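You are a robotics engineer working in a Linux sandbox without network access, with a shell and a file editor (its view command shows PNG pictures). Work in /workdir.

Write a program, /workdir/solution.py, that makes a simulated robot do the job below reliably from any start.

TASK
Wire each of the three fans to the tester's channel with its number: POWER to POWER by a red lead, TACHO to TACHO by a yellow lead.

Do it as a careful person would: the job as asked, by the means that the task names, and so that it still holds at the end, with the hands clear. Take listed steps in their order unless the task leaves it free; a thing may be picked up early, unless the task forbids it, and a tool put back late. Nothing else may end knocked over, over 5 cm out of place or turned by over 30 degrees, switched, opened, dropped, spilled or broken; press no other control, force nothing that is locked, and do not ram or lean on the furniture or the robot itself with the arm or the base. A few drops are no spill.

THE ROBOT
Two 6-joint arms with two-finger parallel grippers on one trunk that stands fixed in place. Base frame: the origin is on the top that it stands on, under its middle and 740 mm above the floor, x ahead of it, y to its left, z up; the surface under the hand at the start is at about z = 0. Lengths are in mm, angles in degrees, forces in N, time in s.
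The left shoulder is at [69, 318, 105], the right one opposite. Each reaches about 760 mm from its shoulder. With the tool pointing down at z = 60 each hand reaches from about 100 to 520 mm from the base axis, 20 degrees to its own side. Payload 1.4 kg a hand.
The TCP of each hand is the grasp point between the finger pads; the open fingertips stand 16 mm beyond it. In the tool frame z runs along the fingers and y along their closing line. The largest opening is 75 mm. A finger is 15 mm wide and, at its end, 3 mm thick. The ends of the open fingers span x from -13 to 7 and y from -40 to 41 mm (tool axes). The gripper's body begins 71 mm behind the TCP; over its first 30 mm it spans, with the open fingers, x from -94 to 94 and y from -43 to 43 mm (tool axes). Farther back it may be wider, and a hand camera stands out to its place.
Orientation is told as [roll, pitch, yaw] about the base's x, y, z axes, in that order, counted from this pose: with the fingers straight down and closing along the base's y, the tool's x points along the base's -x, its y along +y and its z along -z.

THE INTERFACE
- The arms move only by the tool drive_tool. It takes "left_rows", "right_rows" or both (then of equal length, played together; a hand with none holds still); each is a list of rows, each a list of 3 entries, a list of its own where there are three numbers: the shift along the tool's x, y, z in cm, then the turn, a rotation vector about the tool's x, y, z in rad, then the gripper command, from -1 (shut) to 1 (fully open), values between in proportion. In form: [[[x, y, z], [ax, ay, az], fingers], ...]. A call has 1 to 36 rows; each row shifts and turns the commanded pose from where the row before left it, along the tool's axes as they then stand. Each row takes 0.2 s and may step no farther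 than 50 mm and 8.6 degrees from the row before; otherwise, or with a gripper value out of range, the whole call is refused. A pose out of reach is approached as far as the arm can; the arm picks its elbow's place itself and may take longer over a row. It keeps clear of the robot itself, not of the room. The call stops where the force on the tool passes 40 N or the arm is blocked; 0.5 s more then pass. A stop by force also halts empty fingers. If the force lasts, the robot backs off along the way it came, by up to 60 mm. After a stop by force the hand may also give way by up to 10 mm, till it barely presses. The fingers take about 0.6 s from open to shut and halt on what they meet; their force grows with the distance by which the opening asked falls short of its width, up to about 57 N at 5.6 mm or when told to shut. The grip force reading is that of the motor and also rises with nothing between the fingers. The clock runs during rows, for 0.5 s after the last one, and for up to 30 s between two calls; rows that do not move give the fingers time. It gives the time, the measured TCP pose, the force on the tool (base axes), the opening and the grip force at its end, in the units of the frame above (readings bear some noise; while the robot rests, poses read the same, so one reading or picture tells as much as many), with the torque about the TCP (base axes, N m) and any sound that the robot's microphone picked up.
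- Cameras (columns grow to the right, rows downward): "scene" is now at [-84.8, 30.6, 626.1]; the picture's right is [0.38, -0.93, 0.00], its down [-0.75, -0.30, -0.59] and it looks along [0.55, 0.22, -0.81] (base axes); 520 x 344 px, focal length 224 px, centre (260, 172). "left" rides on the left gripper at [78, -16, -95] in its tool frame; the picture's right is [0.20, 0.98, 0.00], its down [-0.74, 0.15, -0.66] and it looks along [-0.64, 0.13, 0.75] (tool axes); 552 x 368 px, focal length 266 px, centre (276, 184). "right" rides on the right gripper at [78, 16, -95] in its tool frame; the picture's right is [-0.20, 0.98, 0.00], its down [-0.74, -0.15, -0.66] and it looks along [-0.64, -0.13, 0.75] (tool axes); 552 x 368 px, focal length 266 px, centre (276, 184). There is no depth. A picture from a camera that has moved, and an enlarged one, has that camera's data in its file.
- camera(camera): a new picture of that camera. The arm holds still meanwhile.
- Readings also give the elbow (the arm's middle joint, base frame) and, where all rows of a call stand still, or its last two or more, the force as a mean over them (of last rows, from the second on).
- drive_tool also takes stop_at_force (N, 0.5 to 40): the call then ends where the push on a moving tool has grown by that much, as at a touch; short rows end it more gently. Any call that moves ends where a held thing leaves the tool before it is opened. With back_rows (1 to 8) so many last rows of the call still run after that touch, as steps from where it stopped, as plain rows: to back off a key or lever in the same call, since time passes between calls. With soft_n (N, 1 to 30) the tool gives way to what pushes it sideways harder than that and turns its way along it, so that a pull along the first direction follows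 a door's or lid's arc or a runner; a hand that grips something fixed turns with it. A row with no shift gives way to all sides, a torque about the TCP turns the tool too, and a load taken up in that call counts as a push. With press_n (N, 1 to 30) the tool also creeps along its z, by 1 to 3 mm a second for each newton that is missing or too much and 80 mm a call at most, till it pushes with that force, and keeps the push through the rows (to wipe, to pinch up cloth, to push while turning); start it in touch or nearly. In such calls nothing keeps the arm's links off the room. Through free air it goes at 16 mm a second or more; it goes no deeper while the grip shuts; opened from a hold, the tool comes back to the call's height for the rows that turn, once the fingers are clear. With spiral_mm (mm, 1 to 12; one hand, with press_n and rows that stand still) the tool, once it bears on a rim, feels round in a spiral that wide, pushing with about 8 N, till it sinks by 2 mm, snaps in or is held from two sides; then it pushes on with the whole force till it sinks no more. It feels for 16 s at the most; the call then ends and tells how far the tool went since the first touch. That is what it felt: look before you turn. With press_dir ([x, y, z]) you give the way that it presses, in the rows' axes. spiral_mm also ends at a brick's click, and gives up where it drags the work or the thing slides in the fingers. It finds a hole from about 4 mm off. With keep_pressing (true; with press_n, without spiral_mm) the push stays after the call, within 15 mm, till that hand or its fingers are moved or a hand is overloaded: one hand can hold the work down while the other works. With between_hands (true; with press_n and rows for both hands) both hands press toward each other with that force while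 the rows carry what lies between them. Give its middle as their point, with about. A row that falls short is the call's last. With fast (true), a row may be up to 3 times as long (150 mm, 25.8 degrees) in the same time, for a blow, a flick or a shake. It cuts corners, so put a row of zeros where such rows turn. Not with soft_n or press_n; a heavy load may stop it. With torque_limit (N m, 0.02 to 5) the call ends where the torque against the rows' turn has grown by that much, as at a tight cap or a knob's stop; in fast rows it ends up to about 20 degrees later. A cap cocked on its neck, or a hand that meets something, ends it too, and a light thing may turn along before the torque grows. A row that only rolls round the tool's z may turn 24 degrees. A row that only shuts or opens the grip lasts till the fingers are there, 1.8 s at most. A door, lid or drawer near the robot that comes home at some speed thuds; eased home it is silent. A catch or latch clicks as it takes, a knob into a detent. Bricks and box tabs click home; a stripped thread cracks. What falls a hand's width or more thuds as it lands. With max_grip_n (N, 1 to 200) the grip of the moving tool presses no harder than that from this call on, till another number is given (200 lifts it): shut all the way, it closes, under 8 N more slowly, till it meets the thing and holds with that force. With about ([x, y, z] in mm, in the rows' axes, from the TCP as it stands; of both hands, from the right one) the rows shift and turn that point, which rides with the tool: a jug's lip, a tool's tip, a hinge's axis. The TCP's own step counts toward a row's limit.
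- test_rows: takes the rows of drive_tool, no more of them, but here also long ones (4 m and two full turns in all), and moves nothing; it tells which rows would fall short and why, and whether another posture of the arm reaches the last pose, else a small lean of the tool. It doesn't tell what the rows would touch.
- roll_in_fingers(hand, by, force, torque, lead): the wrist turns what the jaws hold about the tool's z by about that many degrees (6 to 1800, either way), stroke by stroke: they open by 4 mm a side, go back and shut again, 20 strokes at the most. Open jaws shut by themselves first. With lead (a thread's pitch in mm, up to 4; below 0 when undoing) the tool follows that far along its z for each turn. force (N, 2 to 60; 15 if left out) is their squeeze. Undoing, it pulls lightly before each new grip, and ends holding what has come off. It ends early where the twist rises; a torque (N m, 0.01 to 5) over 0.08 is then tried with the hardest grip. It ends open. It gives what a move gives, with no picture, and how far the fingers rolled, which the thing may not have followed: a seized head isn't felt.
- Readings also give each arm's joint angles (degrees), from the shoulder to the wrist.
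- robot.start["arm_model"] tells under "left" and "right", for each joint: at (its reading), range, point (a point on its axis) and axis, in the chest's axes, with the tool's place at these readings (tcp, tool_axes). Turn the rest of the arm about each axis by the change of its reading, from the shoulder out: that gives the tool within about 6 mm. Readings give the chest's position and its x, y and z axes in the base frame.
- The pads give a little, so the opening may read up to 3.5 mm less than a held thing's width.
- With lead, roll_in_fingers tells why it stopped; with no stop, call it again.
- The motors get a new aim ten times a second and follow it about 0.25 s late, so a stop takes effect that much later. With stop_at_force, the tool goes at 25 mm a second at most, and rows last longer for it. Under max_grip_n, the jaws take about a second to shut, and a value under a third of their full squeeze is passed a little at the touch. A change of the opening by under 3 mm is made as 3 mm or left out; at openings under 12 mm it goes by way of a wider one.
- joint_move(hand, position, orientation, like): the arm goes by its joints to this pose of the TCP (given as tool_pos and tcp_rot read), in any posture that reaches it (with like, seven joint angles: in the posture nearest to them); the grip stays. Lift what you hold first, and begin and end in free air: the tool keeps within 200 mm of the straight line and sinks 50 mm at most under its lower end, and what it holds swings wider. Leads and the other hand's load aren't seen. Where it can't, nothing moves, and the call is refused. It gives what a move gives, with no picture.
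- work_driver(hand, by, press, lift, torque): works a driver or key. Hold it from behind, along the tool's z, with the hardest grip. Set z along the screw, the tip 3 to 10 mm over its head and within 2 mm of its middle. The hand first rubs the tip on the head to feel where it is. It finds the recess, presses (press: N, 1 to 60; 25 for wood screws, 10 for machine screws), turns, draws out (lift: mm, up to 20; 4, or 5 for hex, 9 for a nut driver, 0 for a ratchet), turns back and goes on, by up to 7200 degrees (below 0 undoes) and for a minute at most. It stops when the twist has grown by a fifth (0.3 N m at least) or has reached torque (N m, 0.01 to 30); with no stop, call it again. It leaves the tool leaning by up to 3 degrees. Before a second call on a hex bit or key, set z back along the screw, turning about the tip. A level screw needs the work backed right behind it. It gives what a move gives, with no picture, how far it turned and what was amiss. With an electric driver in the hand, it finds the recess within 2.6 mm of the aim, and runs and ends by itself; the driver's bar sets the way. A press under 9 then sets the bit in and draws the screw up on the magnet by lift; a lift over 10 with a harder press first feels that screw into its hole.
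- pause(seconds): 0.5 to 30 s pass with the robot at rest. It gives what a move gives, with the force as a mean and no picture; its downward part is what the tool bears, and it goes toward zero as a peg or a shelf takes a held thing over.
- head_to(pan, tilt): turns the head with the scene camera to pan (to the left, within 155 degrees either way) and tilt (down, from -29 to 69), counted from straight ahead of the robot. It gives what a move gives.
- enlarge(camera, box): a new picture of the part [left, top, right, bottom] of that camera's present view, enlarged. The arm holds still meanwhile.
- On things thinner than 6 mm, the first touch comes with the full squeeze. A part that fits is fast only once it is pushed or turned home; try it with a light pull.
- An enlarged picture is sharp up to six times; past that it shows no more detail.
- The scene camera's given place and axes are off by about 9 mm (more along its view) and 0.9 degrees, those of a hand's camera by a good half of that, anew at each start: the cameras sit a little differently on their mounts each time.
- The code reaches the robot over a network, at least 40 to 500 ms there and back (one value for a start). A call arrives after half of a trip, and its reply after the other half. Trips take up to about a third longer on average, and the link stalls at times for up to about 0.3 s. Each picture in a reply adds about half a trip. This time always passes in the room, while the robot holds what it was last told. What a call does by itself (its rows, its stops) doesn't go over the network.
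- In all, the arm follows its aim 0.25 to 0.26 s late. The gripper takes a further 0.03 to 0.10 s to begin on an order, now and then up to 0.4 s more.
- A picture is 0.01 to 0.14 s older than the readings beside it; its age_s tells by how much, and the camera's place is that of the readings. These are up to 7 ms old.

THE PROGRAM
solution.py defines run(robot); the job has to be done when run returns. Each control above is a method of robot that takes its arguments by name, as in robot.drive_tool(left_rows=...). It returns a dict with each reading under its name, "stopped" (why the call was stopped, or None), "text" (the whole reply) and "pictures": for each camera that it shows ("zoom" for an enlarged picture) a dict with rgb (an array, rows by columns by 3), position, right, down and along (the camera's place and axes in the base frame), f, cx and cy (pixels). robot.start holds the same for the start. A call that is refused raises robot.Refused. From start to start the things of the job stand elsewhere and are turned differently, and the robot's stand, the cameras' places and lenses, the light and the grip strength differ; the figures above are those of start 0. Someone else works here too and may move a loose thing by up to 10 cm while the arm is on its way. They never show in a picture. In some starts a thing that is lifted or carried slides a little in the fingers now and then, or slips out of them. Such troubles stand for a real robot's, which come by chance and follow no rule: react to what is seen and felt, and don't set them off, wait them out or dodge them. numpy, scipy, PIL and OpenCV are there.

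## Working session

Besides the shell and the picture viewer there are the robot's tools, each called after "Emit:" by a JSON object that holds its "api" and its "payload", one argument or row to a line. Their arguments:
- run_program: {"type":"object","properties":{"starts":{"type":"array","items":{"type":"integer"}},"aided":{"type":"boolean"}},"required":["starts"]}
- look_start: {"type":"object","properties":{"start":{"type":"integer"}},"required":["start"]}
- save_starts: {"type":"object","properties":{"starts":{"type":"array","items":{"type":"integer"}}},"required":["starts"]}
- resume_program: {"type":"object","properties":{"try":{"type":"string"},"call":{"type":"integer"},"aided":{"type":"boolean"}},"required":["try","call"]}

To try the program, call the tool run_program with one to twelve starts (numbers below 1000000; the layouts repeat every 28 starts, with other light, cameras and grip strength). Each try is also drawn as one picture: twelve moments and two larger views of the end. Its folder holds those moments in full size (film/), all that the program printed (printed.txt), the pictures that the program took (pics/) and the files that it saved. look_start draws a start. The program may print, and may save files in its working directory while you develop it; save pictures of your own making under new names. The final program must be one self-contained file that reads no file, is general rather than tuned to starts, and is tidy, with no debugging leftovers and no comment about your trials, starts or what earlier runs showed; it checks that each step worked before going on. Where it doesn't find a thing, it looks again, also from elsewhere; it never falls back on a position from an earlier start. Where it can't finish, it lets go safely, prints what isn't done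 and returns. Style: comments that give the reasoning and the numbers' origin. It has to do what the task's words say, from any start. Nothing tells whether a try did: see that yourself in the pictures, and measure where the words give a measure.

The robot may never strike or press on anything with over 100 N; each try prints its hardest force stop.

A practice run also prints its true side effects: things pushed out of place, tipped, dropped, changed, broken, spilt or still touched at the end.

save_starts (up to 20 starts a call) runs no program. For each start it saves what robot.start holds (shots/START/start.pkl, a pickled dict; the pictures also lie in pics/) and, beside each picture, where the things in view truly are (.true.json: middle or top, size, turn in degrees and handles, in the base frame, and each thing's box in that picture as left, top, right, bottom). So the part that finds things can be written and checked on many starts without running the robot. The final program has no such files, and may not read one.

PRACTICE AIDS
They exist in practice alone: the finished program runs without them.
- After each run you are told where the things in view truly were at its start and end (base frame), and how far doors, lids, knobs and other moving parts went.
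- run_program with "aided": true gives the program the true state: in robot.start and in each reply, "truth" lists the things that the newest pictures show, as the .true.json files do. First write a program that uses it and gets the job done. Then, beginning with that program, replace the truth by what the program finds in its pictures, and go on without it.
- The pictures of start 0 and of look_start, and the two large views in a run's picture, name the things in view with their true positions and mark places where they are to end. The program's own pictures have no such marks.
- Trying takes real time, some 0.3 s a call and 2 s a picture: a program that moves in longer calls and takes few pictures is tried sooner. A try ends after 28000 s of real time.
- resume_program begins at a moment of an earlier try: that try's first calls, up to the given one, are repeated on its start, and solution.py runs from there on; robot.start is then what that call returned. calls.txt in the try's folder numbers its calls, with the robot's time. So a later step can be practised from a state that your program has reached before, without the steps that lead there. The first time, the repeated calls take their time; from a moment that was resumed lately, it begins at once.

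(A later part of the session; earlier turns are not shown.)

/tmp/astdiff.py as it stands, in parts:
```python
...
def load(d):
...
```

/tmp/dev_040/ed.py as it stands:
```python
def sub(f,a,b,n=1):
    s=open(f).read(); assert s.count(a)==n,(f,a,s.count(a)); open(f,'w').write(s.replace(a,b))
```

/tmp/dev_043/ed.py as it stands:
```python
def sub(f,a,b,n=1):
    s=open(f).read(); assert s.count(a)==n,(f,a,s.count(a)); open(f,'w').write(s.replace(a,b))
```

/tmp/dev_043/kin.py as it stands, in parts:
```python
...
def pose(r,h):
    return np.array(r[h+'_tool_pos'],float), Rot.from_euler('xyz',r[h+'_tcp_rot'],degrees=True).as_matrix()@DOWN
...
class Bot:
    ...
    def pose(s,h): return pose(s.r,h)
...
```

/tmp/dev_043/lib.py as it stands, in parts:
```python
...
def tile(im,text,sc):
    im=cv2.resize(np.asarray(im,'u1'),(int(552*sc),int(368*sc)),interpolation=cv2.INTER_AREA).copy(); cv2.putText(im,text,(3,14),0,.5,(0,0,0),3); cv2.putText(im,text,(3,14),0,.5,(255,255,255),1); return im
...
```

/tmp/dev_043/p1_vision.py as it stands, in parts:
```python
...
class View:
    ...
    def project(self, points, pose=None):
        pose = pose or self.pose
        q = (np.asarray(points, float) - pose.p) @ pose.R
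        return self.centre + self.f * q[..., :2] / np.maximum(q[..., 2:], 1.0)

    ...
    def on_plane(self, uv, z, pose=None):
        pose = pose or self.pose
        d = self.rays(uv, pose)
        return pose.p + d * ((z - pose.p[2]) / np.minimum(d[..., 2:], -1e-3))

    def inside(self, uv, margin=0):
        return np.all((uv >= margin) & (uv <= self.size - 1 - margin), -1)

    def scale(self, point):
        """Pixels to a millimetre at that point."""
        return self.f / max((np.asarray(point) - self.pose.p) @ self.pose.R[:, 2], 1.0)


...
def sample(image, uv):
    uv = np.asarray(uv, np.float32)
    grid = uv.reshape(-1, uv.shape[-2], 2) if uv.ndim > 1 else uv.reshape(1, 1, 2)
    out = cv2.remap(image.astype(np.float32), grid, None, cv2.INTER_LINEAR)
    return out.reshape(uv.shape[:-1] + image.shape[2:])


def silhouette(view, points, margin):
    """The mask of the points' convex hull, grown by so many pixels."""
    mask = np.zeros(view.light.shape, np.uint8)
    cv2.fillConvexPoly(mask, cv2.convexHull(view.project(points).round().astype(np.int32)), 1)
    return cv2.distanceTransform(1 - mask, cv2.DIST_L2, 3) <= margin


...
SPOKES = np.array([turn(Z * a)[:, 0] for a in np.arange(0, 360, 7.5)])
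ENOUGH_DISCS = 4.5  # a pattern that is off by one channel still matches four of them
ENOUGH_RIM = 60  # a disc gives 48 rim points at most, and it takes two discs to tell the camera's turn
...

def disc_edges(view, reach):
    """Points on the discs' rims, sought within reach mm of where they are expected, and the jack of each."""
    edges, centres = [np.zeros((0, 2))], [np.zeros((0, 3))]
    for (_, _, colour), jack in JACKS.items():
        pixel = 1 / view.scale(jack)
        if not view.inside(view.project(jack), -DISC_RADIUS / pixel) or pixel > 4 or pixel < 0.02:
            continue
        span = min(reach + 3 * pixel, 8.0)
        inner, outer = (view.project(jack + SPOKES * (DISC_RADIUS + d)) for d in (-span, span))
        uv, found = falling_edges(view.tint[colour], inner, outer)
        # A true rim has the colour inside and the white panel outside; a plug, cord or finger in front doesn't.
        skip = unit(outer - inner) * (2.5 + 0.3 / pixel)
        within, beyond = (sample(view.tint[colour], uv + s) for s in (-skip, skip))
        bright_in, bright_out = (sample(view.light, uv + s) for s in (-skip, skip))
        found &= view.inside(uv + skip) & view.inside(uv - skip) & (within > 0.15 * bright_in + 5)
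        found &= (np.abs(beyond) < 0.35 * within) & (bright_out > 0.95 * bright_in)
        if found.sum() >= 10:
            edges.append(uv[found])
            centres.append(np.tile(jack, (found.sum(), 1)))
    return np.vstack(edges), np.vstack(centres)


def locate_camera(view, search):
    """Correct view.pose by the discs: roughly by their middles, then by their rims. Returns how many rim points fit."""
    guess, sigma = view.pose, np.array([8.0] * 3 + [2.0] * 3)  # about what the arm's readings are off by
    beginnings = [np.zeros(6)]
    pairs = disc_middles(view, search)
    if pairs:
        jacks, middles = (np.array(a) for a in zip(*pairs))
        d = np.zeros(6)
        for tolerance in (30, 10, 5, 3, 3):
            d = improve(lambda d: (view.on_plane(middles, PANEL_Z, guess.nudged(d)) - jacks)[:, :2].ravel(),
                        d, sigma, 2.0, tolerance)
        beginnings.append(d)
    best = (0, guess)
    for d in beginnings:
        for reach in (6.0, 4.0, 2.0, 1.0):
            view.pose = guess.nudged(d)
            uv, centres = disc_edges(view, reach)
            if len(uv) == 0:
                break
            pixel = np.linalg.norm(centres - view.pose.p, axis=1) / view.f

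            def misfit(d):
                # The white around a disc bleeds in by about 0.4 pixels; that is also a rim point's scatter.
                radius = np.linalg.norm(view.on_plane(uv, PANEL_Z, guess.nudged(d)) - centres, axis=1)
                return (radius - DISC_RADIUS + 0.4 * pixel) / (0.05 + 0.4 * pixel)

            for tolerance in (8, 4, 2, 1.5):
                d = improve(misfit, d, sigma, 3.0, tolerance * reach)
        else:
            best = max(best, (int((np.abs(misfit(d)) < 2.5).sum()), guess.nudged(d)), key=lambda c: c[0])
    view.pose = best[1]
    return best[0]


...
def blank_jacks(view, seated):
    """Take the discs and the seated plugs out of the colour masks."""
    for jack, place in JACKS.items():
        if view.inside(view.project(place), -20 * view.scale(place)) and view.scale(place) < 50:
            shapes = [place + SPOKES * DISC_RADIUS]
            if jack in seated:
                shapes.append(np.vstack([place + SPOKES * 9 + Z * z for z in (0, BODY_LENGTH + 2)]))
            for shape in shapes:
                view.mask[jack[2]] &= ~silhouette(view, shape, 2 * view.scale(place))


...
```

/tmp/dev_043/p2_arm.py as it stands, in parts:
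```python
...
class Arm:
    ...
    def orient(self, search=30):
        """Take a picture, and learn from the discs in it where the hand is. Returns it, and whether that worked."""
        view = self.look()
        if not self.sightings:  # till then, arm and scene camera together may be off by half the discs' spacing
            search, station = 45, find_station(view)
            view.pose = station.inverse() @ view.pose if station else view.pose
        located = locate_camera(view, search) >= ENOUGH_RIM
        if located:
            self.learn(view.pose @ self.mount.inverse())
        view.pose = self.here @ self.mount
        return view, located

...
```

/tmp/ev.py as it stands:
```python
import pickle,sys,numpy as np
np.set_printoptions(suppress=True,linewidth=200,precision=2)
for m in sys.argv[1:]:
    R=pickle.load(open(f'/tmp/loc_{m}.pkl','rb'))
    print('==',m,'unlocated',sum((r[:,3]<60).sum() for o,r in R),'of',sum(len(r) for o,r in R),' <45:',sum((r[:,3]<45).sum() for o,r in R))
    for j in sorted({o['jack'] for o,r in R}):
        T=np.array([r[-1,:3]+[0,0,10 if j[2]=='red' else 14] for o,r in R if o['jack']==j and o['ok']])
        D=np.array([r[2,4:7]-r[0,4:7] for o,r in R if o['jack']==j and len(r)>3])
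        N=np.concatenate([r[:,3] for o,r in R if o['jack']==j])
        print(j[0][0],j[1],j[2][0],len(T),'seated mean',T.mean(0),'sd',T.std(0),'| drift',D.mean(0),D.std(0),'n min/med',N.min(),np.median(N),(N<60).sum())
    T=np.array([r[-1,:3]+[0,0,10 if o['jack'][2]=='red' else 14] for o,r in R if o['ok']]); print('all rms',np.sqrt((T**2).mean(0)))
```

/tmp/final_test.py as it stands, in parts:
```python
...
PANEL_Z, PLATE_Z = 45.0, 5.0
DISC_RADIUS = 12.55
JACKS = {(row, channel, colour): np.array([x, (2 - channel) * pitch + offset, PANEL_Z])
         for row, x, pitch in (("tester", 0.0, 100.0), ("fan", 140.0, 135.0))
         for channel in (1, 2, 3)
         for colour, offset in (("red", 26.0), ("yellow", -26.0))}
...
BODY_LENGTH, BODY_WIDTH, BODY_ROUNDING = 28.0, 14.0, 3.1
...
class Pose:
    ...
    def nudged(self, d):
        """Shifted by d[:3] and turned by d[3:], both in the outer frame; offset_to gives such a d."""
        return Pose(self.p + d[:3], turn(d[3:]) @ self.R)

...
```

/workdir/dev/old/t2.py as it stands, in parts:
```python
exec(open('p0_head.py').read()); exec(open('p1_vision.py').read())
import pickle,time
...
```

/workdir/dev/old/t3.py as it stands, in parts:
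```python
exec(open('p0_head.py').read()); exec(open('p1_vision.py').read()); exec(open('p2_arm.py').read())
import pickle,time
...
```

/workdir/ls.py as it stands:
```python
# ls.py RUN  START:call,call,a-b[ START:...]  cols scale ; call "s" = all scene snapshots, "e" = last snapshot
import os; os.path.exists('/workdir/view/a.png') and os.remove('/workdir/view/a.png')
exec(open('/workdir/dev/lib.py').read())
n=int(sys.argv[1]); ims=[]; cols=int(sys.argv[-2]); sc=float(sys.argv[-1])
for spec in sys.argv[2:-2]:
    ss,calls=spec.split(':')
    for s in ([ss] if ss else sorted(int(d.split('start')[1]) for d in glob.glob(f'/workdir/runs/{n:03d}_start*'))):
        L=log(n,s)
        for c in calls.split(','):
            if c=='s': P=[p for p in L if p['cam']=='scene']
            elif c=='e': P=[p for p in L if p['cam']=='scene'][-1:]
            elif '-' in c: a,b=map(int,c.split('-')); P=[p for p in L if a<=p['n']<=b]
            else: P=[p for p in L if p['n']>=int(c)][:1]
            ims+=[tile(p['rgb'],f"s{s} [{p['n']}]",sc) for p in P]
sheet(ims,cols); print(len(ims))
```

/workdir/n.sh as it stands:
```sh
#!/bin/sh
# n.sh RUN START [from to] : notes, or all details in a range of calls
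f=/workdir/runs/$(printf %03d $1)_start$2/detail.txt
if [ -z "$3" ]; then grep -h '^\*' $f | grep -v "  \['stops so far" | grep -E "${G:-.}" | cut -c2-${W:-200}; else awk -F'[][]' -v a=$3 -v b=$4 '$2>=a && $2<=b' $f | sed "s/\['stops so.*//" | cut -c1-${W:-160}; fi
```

```bash
cd /workdir; export OMP_NUM_THREADS=1; (python3 /tmp/loc.py ph; python3 /tmp/loc.py pw ) > /tmp/o1 & (python3 /tmp/loc.py phw;  python3 /tmp/loc.py p) > /tmp/o2; wait; python3 /tmp/ev.py p ph pw phw; cat > /tmp/ev2.py <<'E'
import pickle,sys,numpy as np
np.set_printoptions(suppress=True,linewidth=200,precision=1)
RR={m:pickle.load(open(f'/tmp/loc_{m}.pkl','rb')) for m in sys.argv[1:]}
ms=sys.argv[1:]
for i,(o,r) in enumerate(RR[ms[0]]):
    d=max(np.linalg.norm(RR[m][i][1][-2,:3]-r[-2,:3]) for m in ms)
    if (d>1.2 or not o['ok'] and r[-1,2]>-3) and not (o['s'] in('67','85') and not o['ok']): print(o['run'],o['s'],o['call'],o['jack'],o['yaw'],o['ok'],*[f'\n      {m} {RR[m][i][1][-2,:4]} {RR[m][i][1][-1,:4]}' for m in ms])
E
python3 /tmp/ev2.py 0 ph pw phw
```

```text
== p unlocated 1 of 1896  <45: 0
f 1 r 26 seated mean [ 0.49 -0.08 -0.06] sd [0.5  0.23 0.33] | drift [-0.18  0.13  0.07] [0.37 0.66 0.31] n min/med 70.0 168.0 0
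f 1 y 19 seated mean [ 0.39 -0.01 -0.14] sd [0.39 0.31 0.42] | drift [ 0.04 -0.31  0.06] [0.31 0.45 0.27] n min/med 109.0 224.5 0
f 2 r 26 seated mean [ 0.7  -0.08 -0.26] sd [0.59 0.23 0.56] | drift [-0.22 -0.46  0.04] [0.34 0.73 0.32] n min/med 148.0 228.5 0
f 2 y 14 seated mean [ 0.49  0.12 -0.15] sd [0.28 0.22 0.35] | drift [-0.07  0.65  0.08] [0.27 0.53 0.32] n min/med 149.0 193.0 0
f 3 r 23 seated mean [ 0.61  0.1  -0.08] sd [0.62 0.27 0.6 ] | drift [ 0.09  0.72 -0.01] [0.31 0.67 0.34] n min/med 128.0 189.0 0
f 3 y 14 seated mean [ 0.57  0.12 -0.4 ] sd [0.58 0.43 0.61] | drift [-0.28  0.26 -0.09] [1.1  0.98 0.91] n min/med 58.0 171.0 1
t 1 r 23 seated mean [0.68 0.12 0.06] sd [0.37 0.24 0.26] | drift [-0.1  -0.11  0.12] [0.37 0.58 0.28] n min/med 151.0 326.0 0
t 1 y 24 seated mean [ 0.84  0.04 -0.2 ] sd [0.65 0.18 0.36] | drift [ 0.02 -0.5   0.02] [0.21 0.4  0.21] n min/med 233.0 389.0 0
t 2 r 25 seated mean [ 0.65 -0.01 -0.11] sd [0.53 0.22 0.65] | drift [-0.02 -0.4  -0.01] [0.3  0.65 0.46] n min/med 280.0 447.0 0
t 2 y 21 seated mean [ 0.61 -0.   -0.26] sd [0.57 0.16 0.6 ] | drift [0.16 0.45 0.15] [0.27 0.45 0.25] n min/med 291.0 395.0 0
t 3 r 24 seated mean [0.6  0.05 0.12] sd [0.33 0.16 0.21] | drift [0.05 0.17 0.05] [0.25 0.43 0.23] n min/med 230.0 342.0 0
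t 3 y 23 seated mean [0.47 0.02 0.08] sd [0.32 0.22 0.39] | drift [-0.27 -0.27  0.09] [0.37 0.47 0.31] n min/med 161.0 279.5 0
all rms [0.79 0.25 0.5 ]
== ph unlocated 1 of 1896  <45: 0
f 1 r 26 seated mean [ 0.53 -0.08 -0.02] sd [0.5  0.21 0.31] | drift [-0.14  0.12  0.03] [0.33 0.67 0.32] n min/med 62.0 152.0 0
f 1 y 19 seated mean [ 0.39 -0.01 -0.12] sd [0.39 0.3  0.42] | drift [ 0.05 -0.31  0.05] [0.3  0.45 0.28] n min/med 105.0 215.0 0
f 2 r 26 seated mean [ 0.7  -0.08 -0.25] sd [0.6  0.23 0.56] | drift [-0.21 -0.46  0.03] [0.34 0.73 0.33] n min/med 140.0 228.5 0
f 2 y 14 seated mean [ 0.57  0.13 -0.11] sd [0.27 0.23 0.34] | drift [0.01 0.71 0.08] [0.24 0.56 0.32] n min/med 121.0 182.0 0
f 3 r 23 seated mean [ 0.75  0.13 -0.11] sd [0.58 0.29 0.56] | drift [0.22 0.8  0.03] [0.3  0.7  0.31] n min/med 111.0 156.0 0
f 3 y 14 seated mean [ 0.82  0.17 -0.39] sd [0.59 0.45 0.58] | drift [ 0.07  0.55 -0.31] [0.63 0.81 0.58] n min/med 56.0 120.5 1
t 1 r 23 seated mean [0.65 0.13 0.11] sd [0.38 0.24 0.28] | drift [-0.05 -0.03  0.08] [0.4  0.56 0.31] n min/med 112.0 282.0 0
t 1 y 24 seated mean [ 0.84  0.04 -0.2 ] sd [0.64 0.18 0.36] | drift [ 0.02 -0.5   0.02] [0.22 0.39 0.21] n min/med 217.0 366.0 0
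t 2 r 25 seated mean [ 0.65 -0.01 -0.11] sd [0.53 0.22 0.65] | drift [-0.01 -0.4  -0.01] [0.3  0.66 0.46] n min/med 253.0 443.0 0
t 2 y 21 seated mean [ 0.61 -0.01 -0.23] sd [0.57 0.16 0.6 ] | drift [0.19 0.5  0.15] [0.27 0.46 0.25] n min/med 236.0 352.0 0
t 3 r 24 seated mean [0.59 0.05 0.15] sd [0.33 0.16 0.22] | drift [0.06 0.21 0.08] [0.25 0.45 0.23] n min/med 176.0 263.0 0
t 3 y 23 seated mean [0.44 0.02 0.08] sd [0.35 0.22 0.36] | drift [-0.2  -0.25  0.07] [0.44 0.46 0.36] n min/med 110.0 190.0 0
all rms [0.81 0.26 0.49]
== pw unlocated 0 of 1896  <45: 0
f 1 r 26 seated mean [ 0.65 -0.16 -0.18] sd [0.45 0.26 0.33] | drift [-0.11  0.1   0.02] [0.35 0.68 0.29] n min/med 74.0 170.0 0
f 1 y 19 seated mean [ 0.46 -0.02 -0.19] sd [0.34 0.31 0.41] | drift [ 0.04 -0.31  0.05] [0.3  0.45 0.28] n min/med 109.0 228.5 0
f 2 r 26 seated mean [ 0.76 -0.08 -0.27] sd [0.56 0.23 0.55] | drift [-0.22 -0.46  0.03] [0.33 0.73 0.32] n min/med 151.0 228.5 0
f 2 y 14 seated mean [ 0.5   0.12 -0.18] sd [0.28 0.22 0.35] | drift [-0.05  0.65  0.07] [0.27 0.53 0.32] n min/med 153.0 196.0 0
f 3 r 23 seated mean [ 0.7   0.12 -0.14] sd [0.56 0.28 0.56] | drift [ 0.13  0.73 -0.03] [0.3  0.67 0.35] n min/med 128.0 198.0 0
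f 3 y 14 seated mean [ 0.7   0.22 -0.49] sd [0.54 0.48 0.58] | drift [-0.01  0.46 -0.38] [0.7  0.79 0.49] n min/med 62.0 181.5 0
t 1 r 23 seated mean [ 0.74  0.11 -0.05] sd [0.33 0.24 0.23] | drift [ 0.01 -0.11  0.07] [0.36 0.53 0.26] n min/med 155.0 341.0 0
t 1 y 24 seated mean [ 0.82  0.04 -0.22] sd [0.65 0.17 0.37] | drift [ 0.02 -0.51  0.03] [0.21 0.41 0.2 ] n min/med 237.0 393.0 0
t 2 r 25 seated mean [ 0.67 -0.01 -0.13] sd [0.52 0.22 0.65] | drift [ 0.01 -0.4  -0.01] [0.32 0.66 0.45] n min/med 218.0 450.0 0
t 2 y 21 seated mean [ 0.61 -0.   -0.29] sd [0.57 0.16 0.6 ] | drift [0.17 0.46 0.15] [0.27 0.45 0.25] n min/med 294.0 407.0 0
t 3 r 24 seated mean [0.56 0.06 0.09] sd [0.33 0.16 0.21] | drift [0.05 0.18 0.07] [0.27 0.45 0.22] n min/med 231.0 359.0 0
t 3 y 23 seated mean [ 0.54  0.04 -0.06] sd [0.41 0.21 0.35] | drift [-0.25 -0.27  0.08] [0.37 0.47 0.32] n min/med 165.0 297.5 0
all rms [0.82 0.27 0.5 ]
== phw unlocated 1 of 1896  <45: 0
f 1 r 26 seated mean [ 0.74 -0.18 -0.16] sd [0.43 0.24 0.29] | drift [-0.06  0.09 -0.04] [0.33 0.68 0.32] n min/med 61.0 152.0 0
f 1 y 19 seated mean [ 0.48 -0.02 -0.17] sd [0.34 0.31 0.41] | drift [ 0.06 -0.32  0.03] [0.31 0.45 0.29] n min/med 105.0 217.0 0
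f 2 r 26 seated mean [ 0.75 -0.08 -0.27] sd [0.57 0.23 0.55] | drift [-0.21 -0.46  0.03] [0.33 0.73 0.33] n min/med 144.0 228.5 0
f 2 y 14 seated mean [ 0.59  0.12 -0.13] sd [0.27 0.23 0.33] | drift [0.03 0.71 0.08] [0.24 0.56 0.32] n min/med 121.0 182.0 0
f 3 r 23 seated mean [ 0.79  0.13 -0.14] sd [0.56 0.29 0.55] | drift [0.23 0.8  0.01] [0.31 0.7  0.32] n min/med 111.0 157.0 0
f 3 y 14 seated mean [ 0.92  0.24 -0.47] sd [0.58 0.52 0.57] | drift [ 0.1   0.56 -0.39] [0.62 0.83 0.6 ] n min/med 58.0 120.0 1
t 1 r 23 seated mean [0.71 0.12 0.01] sd [0.35 0.24 0.24] | drift [ 0.01 -0.06  0.05] [0.36 0.54 0.27] n min/med 113.0 297.0 0
t 1 y 24 seated mean [ 0.82  0.04 -0.2 ] sd [0.65 0.17 0.37] | drift [ 0.02 -0.5   0.03] [0.22 0.41 0.2 ] n min/med 218.0 375.0 0
t 2 r 25 seated mean [ 0.67 -0.01 -0.13] sd [0.52 0.22 0.65] | drift [ 0.01 -0.4  -0.01] [0.32 0.66 0.46] n min/med 173.0 443.0 0
t 2 y 21 seated mean [ 0.62 -0.   -0.25] sd [0.57 0.16 0.6 ] | drift [0.19 0.51 0.15] [0.27 0.46 0.25] n min/med 235.0 356.0 0
t 3 r 24 seated mean [0.57 0.06 0.12] sd [0.33 0.16 0.21] | drift [0.07 0.21 0.08] [0.26 0.45 0.23] n min/med 182.0 267.0 0
t 3 y 23 seated mean [0.49 0.04 0.01] sd [0.46 0.21 0.38] | drift [-0.21 -0.25  0.09] [0.43 0.46 0.33] n min/med 107.0 194.0 0
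all rms [0.85 0.27 0.49]
043 57 1072 ('fan', 3, 'yellow') 20 False 
      0 [  0.4  -2.2  -0.8 154. ] [ -1.7  -0.5  -0.7 161. ] 
      ph [  0.2  -2.3  -0.6 130. ] [ -1.8  -0.5  -0.5 135. ] 
      pw [  0.3  -2.2  -0.8 170. ] [ -1.8  -0.6  -0.6 181. ] 
      phw [  0.5  -2.1  -0.9 131. ] [ -1.7  -0.5  -0.6 135. ]
043 72 604 ('fan', 3, 'yellow') 0 False 
      0 [ 1.2 -1.   0.2 79. ] [-3.8  2.2  1.5 82. ] 
      ph [ 0.9 -0.9  0.5 73. ] [-4.2  2.3  1.9 70. ] 
      pw [ 0.8 -0.9  0.6 78. ] [-4.2  2.3  1.9 77. ] 
      phw [ 0.9 -0.9  0.5 73. ] [-4.2  2.4  1.9 71. ]
043 72 634 ('fan', 3, 'yellow') 0 False 
      0 [ 1.4 -1.6  1.  80. ] [-0.4 -0.4  2.4 78. ] 
      ph [ 1.  -1.5  1.3 76. ] [-0.8 -0.2  2.8 72. ] 
      pw [ 1.1 -1.5  1.2 81. ] [-0.8 -0.2  2.8 76. ] 
      phw [ 1.  -1.5  1.3 76. ] [-0.8 -0.2  2.8 72. ]
043 72 678 ('fan', 3, 'yellow') 0 False 
      0 [ 1.6 -1.  -0.1 79. ] [-1.9  1.6  1.4 78. ] 
      ph [ 1.7 -1.  -0.1 75. ] [-2.2  1.8  1.7 69. ] 
      pw [ 1.4 -1.   0.1 80. ] [-2.3  1.8  1.8 74. ] 
      phw [ 1.6 -1.  -0.1 75. ] [-2.2  1.8  1.7 69. ]
044 68 617 ('fan', 3, 'yellow') 30 False 
      0 [ -0.3  -0.4  -2.1 166. ] [  0.7   0.3  -8.9 178. ] 
      ph [  1.1   0.9  -3.4 125. ] [  1.4   0.8  -9.3 136. ] 
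      pw [  1.1   0.9  -3.5 216. ] [  1.6   1.   -9.7 205. ] 
      phw [  1.3   1.1  -3.7 128. ] [  1.9   1.2  -9.8 132. ]
044 69 596 ('fan', 3, 'yellow') 20 False 
      0 [ -1.8  -2.4  -0.1 181. ] [ -4.2   0.1   0.7 183. ] 
      ph [ -1.3  -2.1  -0.6 125. ] [ -3.7   0.4   0.3 134. ] 
      pw [ -1.5  -2.2  -0.5 198. ] [ -3.9   0.3   0.4 198. ] 
      phw [ -1.3  -2.1  -0.6 126. ] [ -3.8   0.3   0.3 135. ]
044 85 461 ('fan', 3, 'red') 30 True 
      0 [ -0.8  -0.2  -0.  182. ] [ -0.9  -0.4  -8.5 173. ] 
      ph [  0.2   0.3  -1.1 158. ] [  0.4   0.2  -9.5 156. ] 
      pw [  0.2   0.3  -1.1 219. ] [  0.3   0.2  -9.5 214. ] 
      phw [  0.3   0.3  -1.2 157. ] [  0.5   0.2  -9.6 159. ]
```

```bash
cd /workdir/dev; rm -rf /tmp/dev_044; mkdir /tmp/dev_044; cp p*.py /tmp/dev_044/; cat > /tmp/e.py <<'E'
from ed import sub
sub('p1_vision.py','''ENOUGH_DISCS = 4.5''','''SEATED_PLUG = np.vstack([SPOKES * 9 + Z * z for z in (0, BODY_LENGTH + 2)])  # its body's room, however it is turned
ENOUGH_DISCS = 4.5''')
sub('p1_vision.py','''def disc_edges(view, reach):
    """Points on the discs' rims, sought within reach mm of where they are expected, and the jack of each."""
    edges, centres = [np.zeros((0, 2))], [np.zeros((0, 3))]
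    for (_, _, colour), jack in JACKS.items():
        pixel = 1 / view.scale(jack)
        if not view.inside(view.project(jack), -DISC_RADIUS / pixel) or pixel > 4 or pixel < 0.02:
            continue
        span = min(reach + 3 * pixel, 8.0)
        inner, outer = (view.project(jack + SPOKES * (DISC_RADIUS + d)) for d in (-span, span))
''','''def disc_edges(view, reach, seated):
    """Points on the discs' rims, sought within reach mm of where they are expected, and the centre of each."""
    edges, centres = [np.zeros((0, 2))], [np.zeros((0, 3))]
    for jack, place in JACKS.items():
        colour, pixel = jack[2], 1 / view.scale(place)
        if not view.inside(view.project(place), -DISC_RADIUS / pixel) or pixel > 4 or pixel < 0.02:
            continue
        span = min(reach + 3 * pixel, 8.0)
        inner, outer = (view.project(place + SPOKES * (DISC_RADIUS + d)) for d in (-span, span))
''')
sub('p1_vision.py','''        if found.sum() >= 10:
            edges.append(uv[found])
            centres.append(np.tile(jack, (found.sum(), 1)))''','''        if jack in seated:  # in a flat view, though, the sides of the disc's own plug look like its rim
            found &= sample(silhouette(view, place + SEATED_PLUG, 1.5), uv) < 0.5
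        if found.sum() >= 10:
            edges.append(uv[found])
            centres.append(np.tile(place, (found.sum(), 1)))''')
sub('p1_vision.py','def locate_camera(view, search):','def locate_camera(view, search, seated):')
sub('p1_vision.py','''            uv, centres = disc_edges(view, reach)
            if len(uv) == 0:
                break
            pixel = np.linalg.norm(centres - view.pose.p, axis=1) / view.f

            def misfit(d):
                # The white around a disc bleeds in by about 0.4 pixels; that is also a rim point's scatter.
                radius = np.linalg.norm(view.on_plane(uv, PANEL_Z, guess.nudged(d)) - centres, axis=1)
                return (radius - DISC_RADIUS + 0.4 * pixel) / (0.05 + 0.4 * pixel)

''','''            uv, centres = disc_edges(view, reach, seated)
            if len(uv) == 0:
                break

            def radius(d, aside=0.0):
                return np.linalg.norm(view.on_plane(uv + aside, PANEL_Z, guess.nudged(d)) - centres, axis=1)

            pixel = 5 * np.hypot(*(radius(d, step) - radius(d, -step) for step in np.eye(2) / 10))  # across the rim

            def misfit(d):
                # The white around a disc bleeds in by about 0.4 pixels; that is also a rim point's scatter.
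                return (radius(d) - DISC_RADIUS + 0.4 * pixel) / (0.05 + 0.4 * pixel)

''')
sub('p1_vision.py','''            shapes = [place + SPOKES * DISC_RADIUS]
            if jack in seated:
                shapes.append(np.vstack([place + SPOKES * 9 + Z * z for z in (0, BODY_LENGTH + 2)]))
            for shape in shapes:
                view.mask[jack[2]] &= ~silhouette(view, shape, 2 * view.scale(place))''','''            for shape in [SPOKES * DISC_RADIUS] + [SEATED_PLUG] * (jack in seated):
                view.mask[jack[2]] &= ~silhouette(view, place + shape, 2 * view.scale(place))''')
sub('p2_arm.py','locate_camera(view, search) >=','locate_camera(view, search, self.rig.seated) >=')
E
PYTHONPATH=. python3 /tmp/e.py; grep -n "locate_camera\|disc_edges" p*.py; cd ..; W=420 ./n.sh 44 59 | head -40; grep -n "other arm" runs/*/detail.txt | cut -d: -f1 | uniq -c
```

```text
p1_vision.py:157:def disc_edges(view, reach, seated):
p1_vision.py:181:def locate_camera(view, search, seated):
p1_vision.py:197:            uv, centres = disc_edges(view, reach, seated)
p2_arm.py:182:        located = locate_camera(view, search, self.rig.seated) >= ENOUGH_RIM
[27] survey 6 [r(-31,229,5)@-86q100, r(-79,225,7)@-86q100, y(25,218,7)@-123q100, y(65,192,8)@-123q100, r(345,194,8)@-84q100, r(297,188,7)@-84q100]
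[29] grasp r(-80,227,7)@-85q100 yaw 94 tilt/lean [-20.  -0.]
[38] draw out to [ -3. 231.   7.] 125 126
[42] lay r(-10,275,7)@150q0 pitch 155 cost 9
[54] survey 2 [r(344,194,7)@-85q100, r(297,190,6)@-82q74, r(-39,272,7)@152q100, r(-16,286,17)@-162/s39r-22q87, y(25,218,7)@-124q100, y(65,192,8)@-123q100]
[56] grasp r(-21,286,14)@-161/s39r-23q84 yaw 73 tilt/lean [11. 35.]
[64] TROUBLE missed the red plug
[64] EXC 
[71] survey 2 [r(-12,298,6)@-141q100, r(344,194,7)@-84q100, r(-39,272,6)@152q100, r(259,199,51)@-85q83, y(66,192,8)@-123q100, y(26,217,7)@-124q100]
[71] tow right [4, 4]
[82] cord [ 14. 247.   2.] yaw 152 tilt/lean [-20.   0.] 2.9
[82] draw out to [-52. 187.   7.] 140 78
[95] survey 2 [r(-103,187,11)@163/s-14r35q92, r(58,252,14)@60/s18r-27q92, r(342,201,7)@108q79, y(25,217,8)@-122q100, y(65,192,7)@-123q100]
[97] grasp r(-103,190,9)@158/s-4r35q76 yaw -11 tilt/lean [ 1. 25.]
[105] TROUBLE missed the red plug
[105] EXC 
[115] survey 2 [r(-108,191,15)@165/s-17r-39q92, r(345,195,7)@-84q100, r(59,254,9)@56q98, r(280,192,43)@-85/s0r-11q53, y(65,192,8)@-123q100, y(24,218,6)@-123q73]
[117] grasp r(-114,193,14)@165/s-16r-39q82 yaw -15 tilt/lean [-16. -28.]
[126] draw out to [-52. 187.   7.] 140 138
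[146] push y 140.0 p0 91 tilt -10 [ 2.  2. -0.] [ 32. -15.  -7.] -> [-5.  0. 30.] 35
[162] insert ('fan', 2, 'red') yaw -30 tip [ 0.  -0.5 -0.5] 0.3 0 -> [ 0.3 -0.8 -9.9] True
[171] survey 2 [r(-14,205,6)@111q86, r(143,-282,6)@80q97, r(97,-270,6)@77q100, y(65,192,8)@-123q100, y(25,218,9)@-120q100]
[174] grasp r(-19,200,16)@116/s33r-6q92 yaw -67 tilt/lean [ 6. -5.]
[198] push y 140.0 p0 62 tilt -4 [ 3.  4. -0.] [ 33. -11.  -8.] -> [-3.  0. 24.] 17
[212] insert ('tester', 2, 'red') yaw -10 tip [ 1.1  0.  -2.1] 0.2 0 -> [  1.3  -0.  -10.9] True
[218] grasp y(21,220,8)@-120q100 yaw 60 tilt/lean [-10.   1.]
[227] draw out to [-21. 301.   7.] 130 63
[243] push y 140.0 p0 82 tilt -10 [2. 2. 0.] [16. -5. -5.] -> [-5. -0. 34.] 14
[257] insert ('fan', 1, 'yellow') yaw -30 tip [ 0.8 -0.5 -0.5] 0.1 0 -> [  1.1  -0.6 -15.1] True
[263] survey 1 [r(344,194,7)@-84q100, r(143,-281,6)@-101q78, y(26,242,9)@151q100]
[265] grasp y(25,243,8)@151q100 yaw -29 tilt/lean [-0.  0.]
[289] push y 140.0 p0 90 tilt -10 [ 2.  3. -0.] [ 23. -10.  -6.] -> [-5. -0. 31.] 21
[305] insert ('tester', 1, 'yellow') yaw 0 tip [-0.3 -0.2 -1.6] 0.3 0 -> [  2.3   0.1 -15.5] True
[308] tow left [19, 38]
[317] drive l t739.6 [-28.  95. 244.] yaw 38 tilt -15 F[-0.9, 2.8, -1.1] w40.0   ['left hand out of reach, approached as far as the arm can=row 1 (row 1: the arm would meet the other arm; short by 5.0 mm and 0.0 degrees)']
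[317] TROUBLE the arm was stopped on its way
[317] EXC 
[319] drive l t741.2 [-28.  96. 244.] yaw 38 tilt -15 F[-0.3, 3.0, -2.0] w40.0   ['left hand out of reach, approached as far as the arm can=row 1 (row 1: the arm would meet the other arm; short by 6.0 mm and 0.0 degrees)']
[321] drive l t743.7 [-28.  95. 244.] yaw 38 tilt -15 F[0.0, 1.1, -0.3] w30.1   ['left hand out of reach, approached as far as the arm can=row 1 (row 1: the arm would meet the other arm; short by 16.0 mm and 0.0 degrees)']
[321] TROUBLE the arm was stopped on its way
      1 runs/038_start42/detail.txt
     29 runs/044_start59/detail.txt
```

```bash
cd /workdir; grep -h "out of reach" runs/03[5-9]_*/detail.txt runs/04*/detail.txt | grep -v "^$" | sed 's/.*out of reach/out of reach/' | sed 's/[0-9.]\+/N/g' | cut -c1-260 | sort | uniq -c | sort -rn | head -20; grep -c "out of reach" runs/039_*/detail.txt runs/04*/detail.txt | grep -v ":0"
```

```text
     39 out of reach, approached as far as the arm can=row N (row N: the arm would meet the robot's body; short by N mm and N degrees)"]
     30 out of reach, approached as far as the arm can=row N (row N: the arm would meet the other arm; short by N mm and N degrees)']
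      1 out of reach, approached as far as the arm can=row N (row N: the arm would meet the robot's body; short by N mm and N degrees)", 'the right tool went since the first touch=[-N, N, -N]', 'heard=snap']
      1 out of reach, approached as far as the arm can=row N (row N: the arm would meet the robot's body; short by N mm and N degrees)", 'the left tool went since the first touch=[-N, N, -N]']
      1 out of reach, approached as far as the arm can=row N (row N: the arm would meet the robot's body; short by N mm and N degrees)", 'the left tool went since the first touch=[-N, -N, -N]']
runs/039_start31/detail.txt:1
runs/043_start57/detail.txt:3
runs/043_start60/detail.txt:11
runs/043_start72/detail.txt:1
runs/044_start59/detail.txt:29
```

```bash
cd /workdir; W=260 ./n.sh 44 59 305 345; grep -B3 -A6 "other arm" runs/038_start42/detail.txt | cut -c1-260;  python3 ls.py 44 59:318,322 2 1.3; grep -h "out of reach" runs/043_start60/detail.txt runs/043_start72/detail.txt runs/039_start31/detail.txt | cut -c1-250
```

```text
[305] orient True
*[305] insert ('tester', 1, 'yellow') yaw 0 tip [-0.3 -0.2 -1.6] 0.3 0 -> [  2.3   0.1 -15.5] True
[306] drive r t708.5 [-15.  73.  71.] yaw 0 tilt 22 F[0.0, 0.2, 0.8] w25.9   
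[307] drive r t712.1 [-59.  72. 138.] yaw 1 tilt 21 F[0.1, -0.8, -1.0] w25.9   
*[308] tow left [19, 38]
[309] joint r t714.9 [-59.  73. 139.] yaw 0 tilt 21 F[0.2, 0.1, -0.5] w25.9 {'hand': 'right', 'position': [214.1482862724239, -222.35065930001326, 150.0340999507411], 'orientation': [5.844930759908304, -24.074865901311746, -2.9505233298277966], 'like': [26.2, 
[310] drive r t718.1 [-95.  53. 184.] yaw 29 tilt 15 F[0.0, -1.1, -0.8] w25.9   
[311] drive r t724.9 [-210. -110.  186.] yaw -89 tilt 15 F[-0.1, -0.3, 0.9] w25.9   
[312] drive l t726.5 [-101.  665.  194.] yaw 28 tilt 19 F[-0.6, -0.5, 0.6] w75.0   
[314] drive l t735.0 [ -7. 118. 238.] yaw 36 tilt -9 F[-1.8, 4.6, -4.0] w75.0   
[315] drive l t737.4 [-29.  94. 238.] yaw 36 tilt -12 F[-0.4, 2.8, -2.1] w75.0   
[316] orient True
*[317] drive l t739.6 [-28.  95. 244.] yaw 38 tilt -15 F[-0.9, 2.8, -1.1] w40.0   ['left hand out of reach, approached as far as the arm can=row 1 (row 1: the arm would meet the other arm; short by 5.0 mm and 0.0 degrees)']
*[317] TROUBLE the arm was stopped on its way
*[317] EXC 
*[319] drive l t741.2 [-28.  96. 244.] yaw 38 tilt -15 F[-0.3, 3.0, -2.0] w40.0   ['left hand out of reach, approached as far as the arm can=row 1 (row 1: the arm would meet the other arm; short by 6.0 mm and 0.0 degrees)']
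[320] drive l t742.4 [-27.  95. 245.] yaw 38 tilt -15 F[2.7, -6.2, 3.1] w30.1   
*[321] drive l t743.7 [-28.  95. 244.] yaw 38 tilt -15 F[0.0, 1.1, -0.3] w30.1   ['left hand out of reach, approached as far as the arm can=row 1 (row 1: the arm would meet the other arm; short by 16.0 mm and 0.0 degrees)']
*[321] TROUBLE the arm was stopped on its way
*[321] EXC 
*[323] drive l t745.3 [-28.  95. 244.] yaw 38 tilt -15 F[0.0, 0.6, -0.6] w30.1   ['left hand out of reach, approached as far as the arm can=row 1 (row 1: the arm would meet the other arm; short by 7.0 mm and 0.0 degrees)']
[324] drive l t746.3 [-28.  95. 244.] yaw 38 tilt -15 F[-0.9, 1.2, -0.7] w30.1   
*[325] drive l t747.6 [-28.  95. 244.] yaw 38 tilt -15 F[-0.3, 0.8, 0.0] w30.1   ['left hand out of reach, approached as far as the arm can=row 1 (row 1: the arm would meet the other arm; short by 16.0 mm and 0.0 degrees)']
*[325] TROUBLE the arm was stopped on its way
*[325] EXC 
*[327] drive l t749.3 [-28.  95. 244.] yaw 38 tilt -15 F[-0.5, 0.8, -0.6] w30.1   ['left hand out of reach, approached as far as the arm can=row 1 (row 1: the arm would meet the other arm; short by 7.0 mm and 0.0 degrees)']
[328] drive l t750.3 [-28.  95. 244.] yaw 38 tilt -15 F[-0.4, 0.3, -0.2] w30.1   
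*[329] drive l t751.6 [-28.  95. 244.] yaw 38 tilt -15 F[-0.5, 1.1, -0.1] w30.1   ['left hand out of reach, approached as far as the arm can=row 1 (row 1: the arm would meet the other arm; short by 17.0 mm and 0.0 degrees)']
*[329] TROUBLE the arm was stopped on its way
*[329] EXC 
*[331] drive l t753.4 [-28.  95. 244.] yaw 38 tilt -15 F[0.0, 0.4, -0.3] w30.1   ['left hand out of reach, approached as far as the arm can=row 1 (row 1: the arm would meet the other arm; short by 7.0 mm and 0.0 degrees)']
[332] drive l t754.4 [-28.  95. 244.] yaw 38 tilt -15 F[-1.2, 0.6, -0.5] w30.1   
*[333] drive l t755.7 [-28.  95. 244.] yaw 38 tilt -15 F[-0.4, 0.3, -1.7] w30.1   ['left hand out of reach, approached as far as the arm can=row 1 (row 1: the arm would meet the other arm; short by 16.0 mm and 0.0 degrees)']
*[333] TROUBLE the arm was stopped on its way
*[333] EXC 
*[335] drive l t757.2 [-28.  95. 244.] yaw 38 tilt -15 F[0.3, 0.9, -0.1] w30.1   ['left hand out of reach, approached as far as the arm can=row 1 (row 1: the arm would meet the other arm; short by 7.0 mm and 0.0 degrees)']
[336] drive l t758.2 [-28.  95. 244.] yaw 38 tilt -15 F[-0.6, 0.7, -0.7] w30.1   
*[337] drive l t759.5 [-28.  95. 244.] yaw 38 tilt -15 F[-0.3, 0.4, -0.6] w30.1   ['left hand out of reach, approached as far as the arm can=row 1 (row 1: the arm would meet the other arm; short by 16.0 mm and 0.0 degrees)']
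*[337] TROUBLE the arm was stopped on its way
*[337] EXC 
*[339] drive l t761.2 [-28.  95. 244.] yaw 38 tilt -15 F[0.4, 0.5, -1.1] w30.1   ['left hand out of reach, approached as far as the arm can=row 1 (row 1: the arm would meet the other arm; short by 7.0 mm and 0.0 degrees)']
[340] drive l t762.1 [-28.  95. 244.] yaw 38 tilt -15 F[-1.0, 0.6, -0.8] w30.1   
*[341] drive l t763.4 [-28.  95. 244.] yaw 38 tilt -15 F[-0.4, 1.0, -1.0] w30.1   ['left hand out of reach, approached as far as the arm can=row 1 (row 1: the arm would meet the other arm; short by 16.0 mm and 0.0 degrees)']
*[341] TROUBLE the arm was stopped on its way
*[341] EXC 
*[343] drive l t765.1 [-28.  95. 244.] yaw 38 tilt -15 F[0.3, 0.7, -0.3] w30.1   ['left hand out of reach, approached as far as the arm can=row 1 (row 1: the arm would meet the other arm; short by 7.0 mm and 0.0 degrees)']
[344] drive l t766.0 [-28.  95. 244.] yaw 38 tilt -15 F[-0.2, 2.4, -0.7] w30.1   
*[345] drive l t767.3 [-28.  95. 244.] yaw 38 tilt -15 F[-0.1, 1.3, -1.9] w30.1   ['left hand out of reach, approached as far as the arm can=row 1 (row 1: the arm would meet the other arm; short by 16.0 mm and 0.0 degrees)']
*[345] TROUBLE outside the arm was stopped on its way
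*[345] EXC 
[339] drive l t763.6 [-15. 140. 225.] yaw 7 tilt 19 F[1.2, -1.5, 2.4] w75.0   
[340] drive l t766.3 [-31. 109. 218.] yaw 8 tilt 20 F[7.8, 2.0, 1.0] w75.0   
[341] orient 349
*[342] drive l t767.9 [-42. 114. 209.] yaw 6 tilt 20 F[5.0, 6.6, -6.1] w40.0   ['left hand out of reach, approached as far as the arm can=row 2 (row 2: the arm would meet the other arm; short by 4.0 mm and 0.0 degrees)']
*[342] TROUBLE the arm was stopped on its way
*[342] EXC 
[344] joint l t769.1 [-42. 112. 211.] yaw 6 tilt 20 F[8.4, -5.6, 3.9] w40.0 {'hand': 'left', 'position': [203.2663469681528, -210.74929316896896, 231.4833463708151], 'orientation': [-34.41979022991509, -17.188474629235884, 5.212051054787964], 'like': [69.7, 36
[345] drive l t771.2 [-35. 128. 223.] yaw 6 tilt 22 F[0.4, 2.5, -3.6] w40.0   
[346] drive l t772.4 [-35. 128. 224.] yaw 6 tilt 22 F[2.3, -1.8, 0.1] w30.0   
[347] drive l t777.5 [-166.  487.  190.] yaw -69 tilt 17 F[1.3, -0.6, 0.8] w30.0   
2
*[87] drive l t191.9 [ 37. 143.  62.] yaw -1 tilt 30 F[5.3, 0.0, 1.7] w13.9   ["left hand out of reach, approached as far as the arm can=row 3 (row 3: the arm would meet the robot's body; short by 3.0 mm and 1.0 degrees)"]
*[88] drive l t193.1 [ 37. 143.  62.] yaw -1 tilt 30 F[4.4, 0.2, 2.4] w13.9   ["left hand out of reach, approached as far as the arm can=row 3 (row 3: the arm would meet the robot's body; short by 3.0 mm and 1.0 degrees)"]
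*[136] drive l t281.4 [ 36. 143.  61.] yaw -1 tilt 37 F[2.4, -0.7, 0.0] w13.9   ["left hand out of reach, approached as far as the arm can=row 3 (row 3: the arm would meet the robot's body; short by 3.0 mm and 1.0 degrees)"]
*[137] drive l t282.6 [ 36. 143.  61.] yaw -1 tilt 37 F[1.6, 0.3, -1.1] w13.9   ["left hand out of reach, approached as far as the arm can=row 3 (row 3: the arm would meet the robot's body; short by 3.0 mm and 1.0 degrees)"]
*[138] drive l t283.8 [ 36. 143.  61.] yaw -1 tilt 37 F[1.0, -0.2, -0.2] w13.9   ["left hand out of reach, approached as far as the arm can=row 3 (row 3: the arm would meet the robot's body; short by 3.0 mm and 1.0 degrees)"]
*[189] drive l t366.3 [ 37. 143.  63.] yaw -1 tilt 37 F[2.1, 0.1, -0.1] w13.9   ["left hand out of reach, approached as far as the arm can=row 3 (row 3: the arm would meet the robot's body; short by 4.0 mm and 1.0 degrees)"]
*[190] drive l t367.3 [ 37. 143.  63.] yaw -1 tilt 37 F[2.7, -0.2, -0.9] w13.9   ["left hand out of reach, approached as far as the arm can=row 2 (row 2: the arm would meet the robot's body; short by 3.0 mm and 1.0 degrees)"]
*[191] drive l t368.3 [ 37. 143.  63.] yaw -1 tilt 37 F[2.2, 0.1, -0.2] w13.9   ["left hand out of reach, approached as far as the arm can=row 2 (row 2: the arm would meet the robot's body; short by 3.0 mm and 1.0 degrees)"]
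*[288] drive l t552.3 [ 36. 143.  63.] yaw -1 tilt 36 F[2.9, 0.1, -0.3] w13.9   ["left hand out of reach, approached as far as the arm can=row 3 (row 3: the arm would meet the robot's body; short by 3.0 mm and 1.0 degrees)"]
*[289] drive l t553.5 [ 36. 143.  63.] yaw -1 tilt 36 F[2.6, -0.7, -0.4] w13.9   ["left hand out of reach, approached as far as the arm can=row 3 (row 3: the arm would meet the robot's body; short by 4.0 mm and 1.0 degrees)"]
*[290] drive l t554.6 [ 36. 143.  63.] yaw -1 tilt 36 F[2.2, -0.5, -0.2] w13.9   ["left hand out of reach, approached as far as the arm can=row 3 (row 3: the arm would meet the robot's body; short by 3.0 mm and 1.0 degrees)"]
[114] drive r t208.4 [-15.  26.  69.] yaw 0 tilt 30 F[-3.8, 0.0, 0.5] w13.1 {'press_n': 25, 'spiral_mm': 4} stopped in row 10 (right hand): it sank and bears again, or is held from two sides; the commanded pose is now  ["right hand out of reach, appr
*[17] drive r t47.2 [-131.  297.  331.] yaw -149 tilt -63 F[-3.7, 3.2, 4.8] w74.9   ["right hand out of reach, approached as far as the arm can=row 27 (row 27: the arm would meet the robot's body; short by 12.0 mm and 2.0 degrees)"]
```

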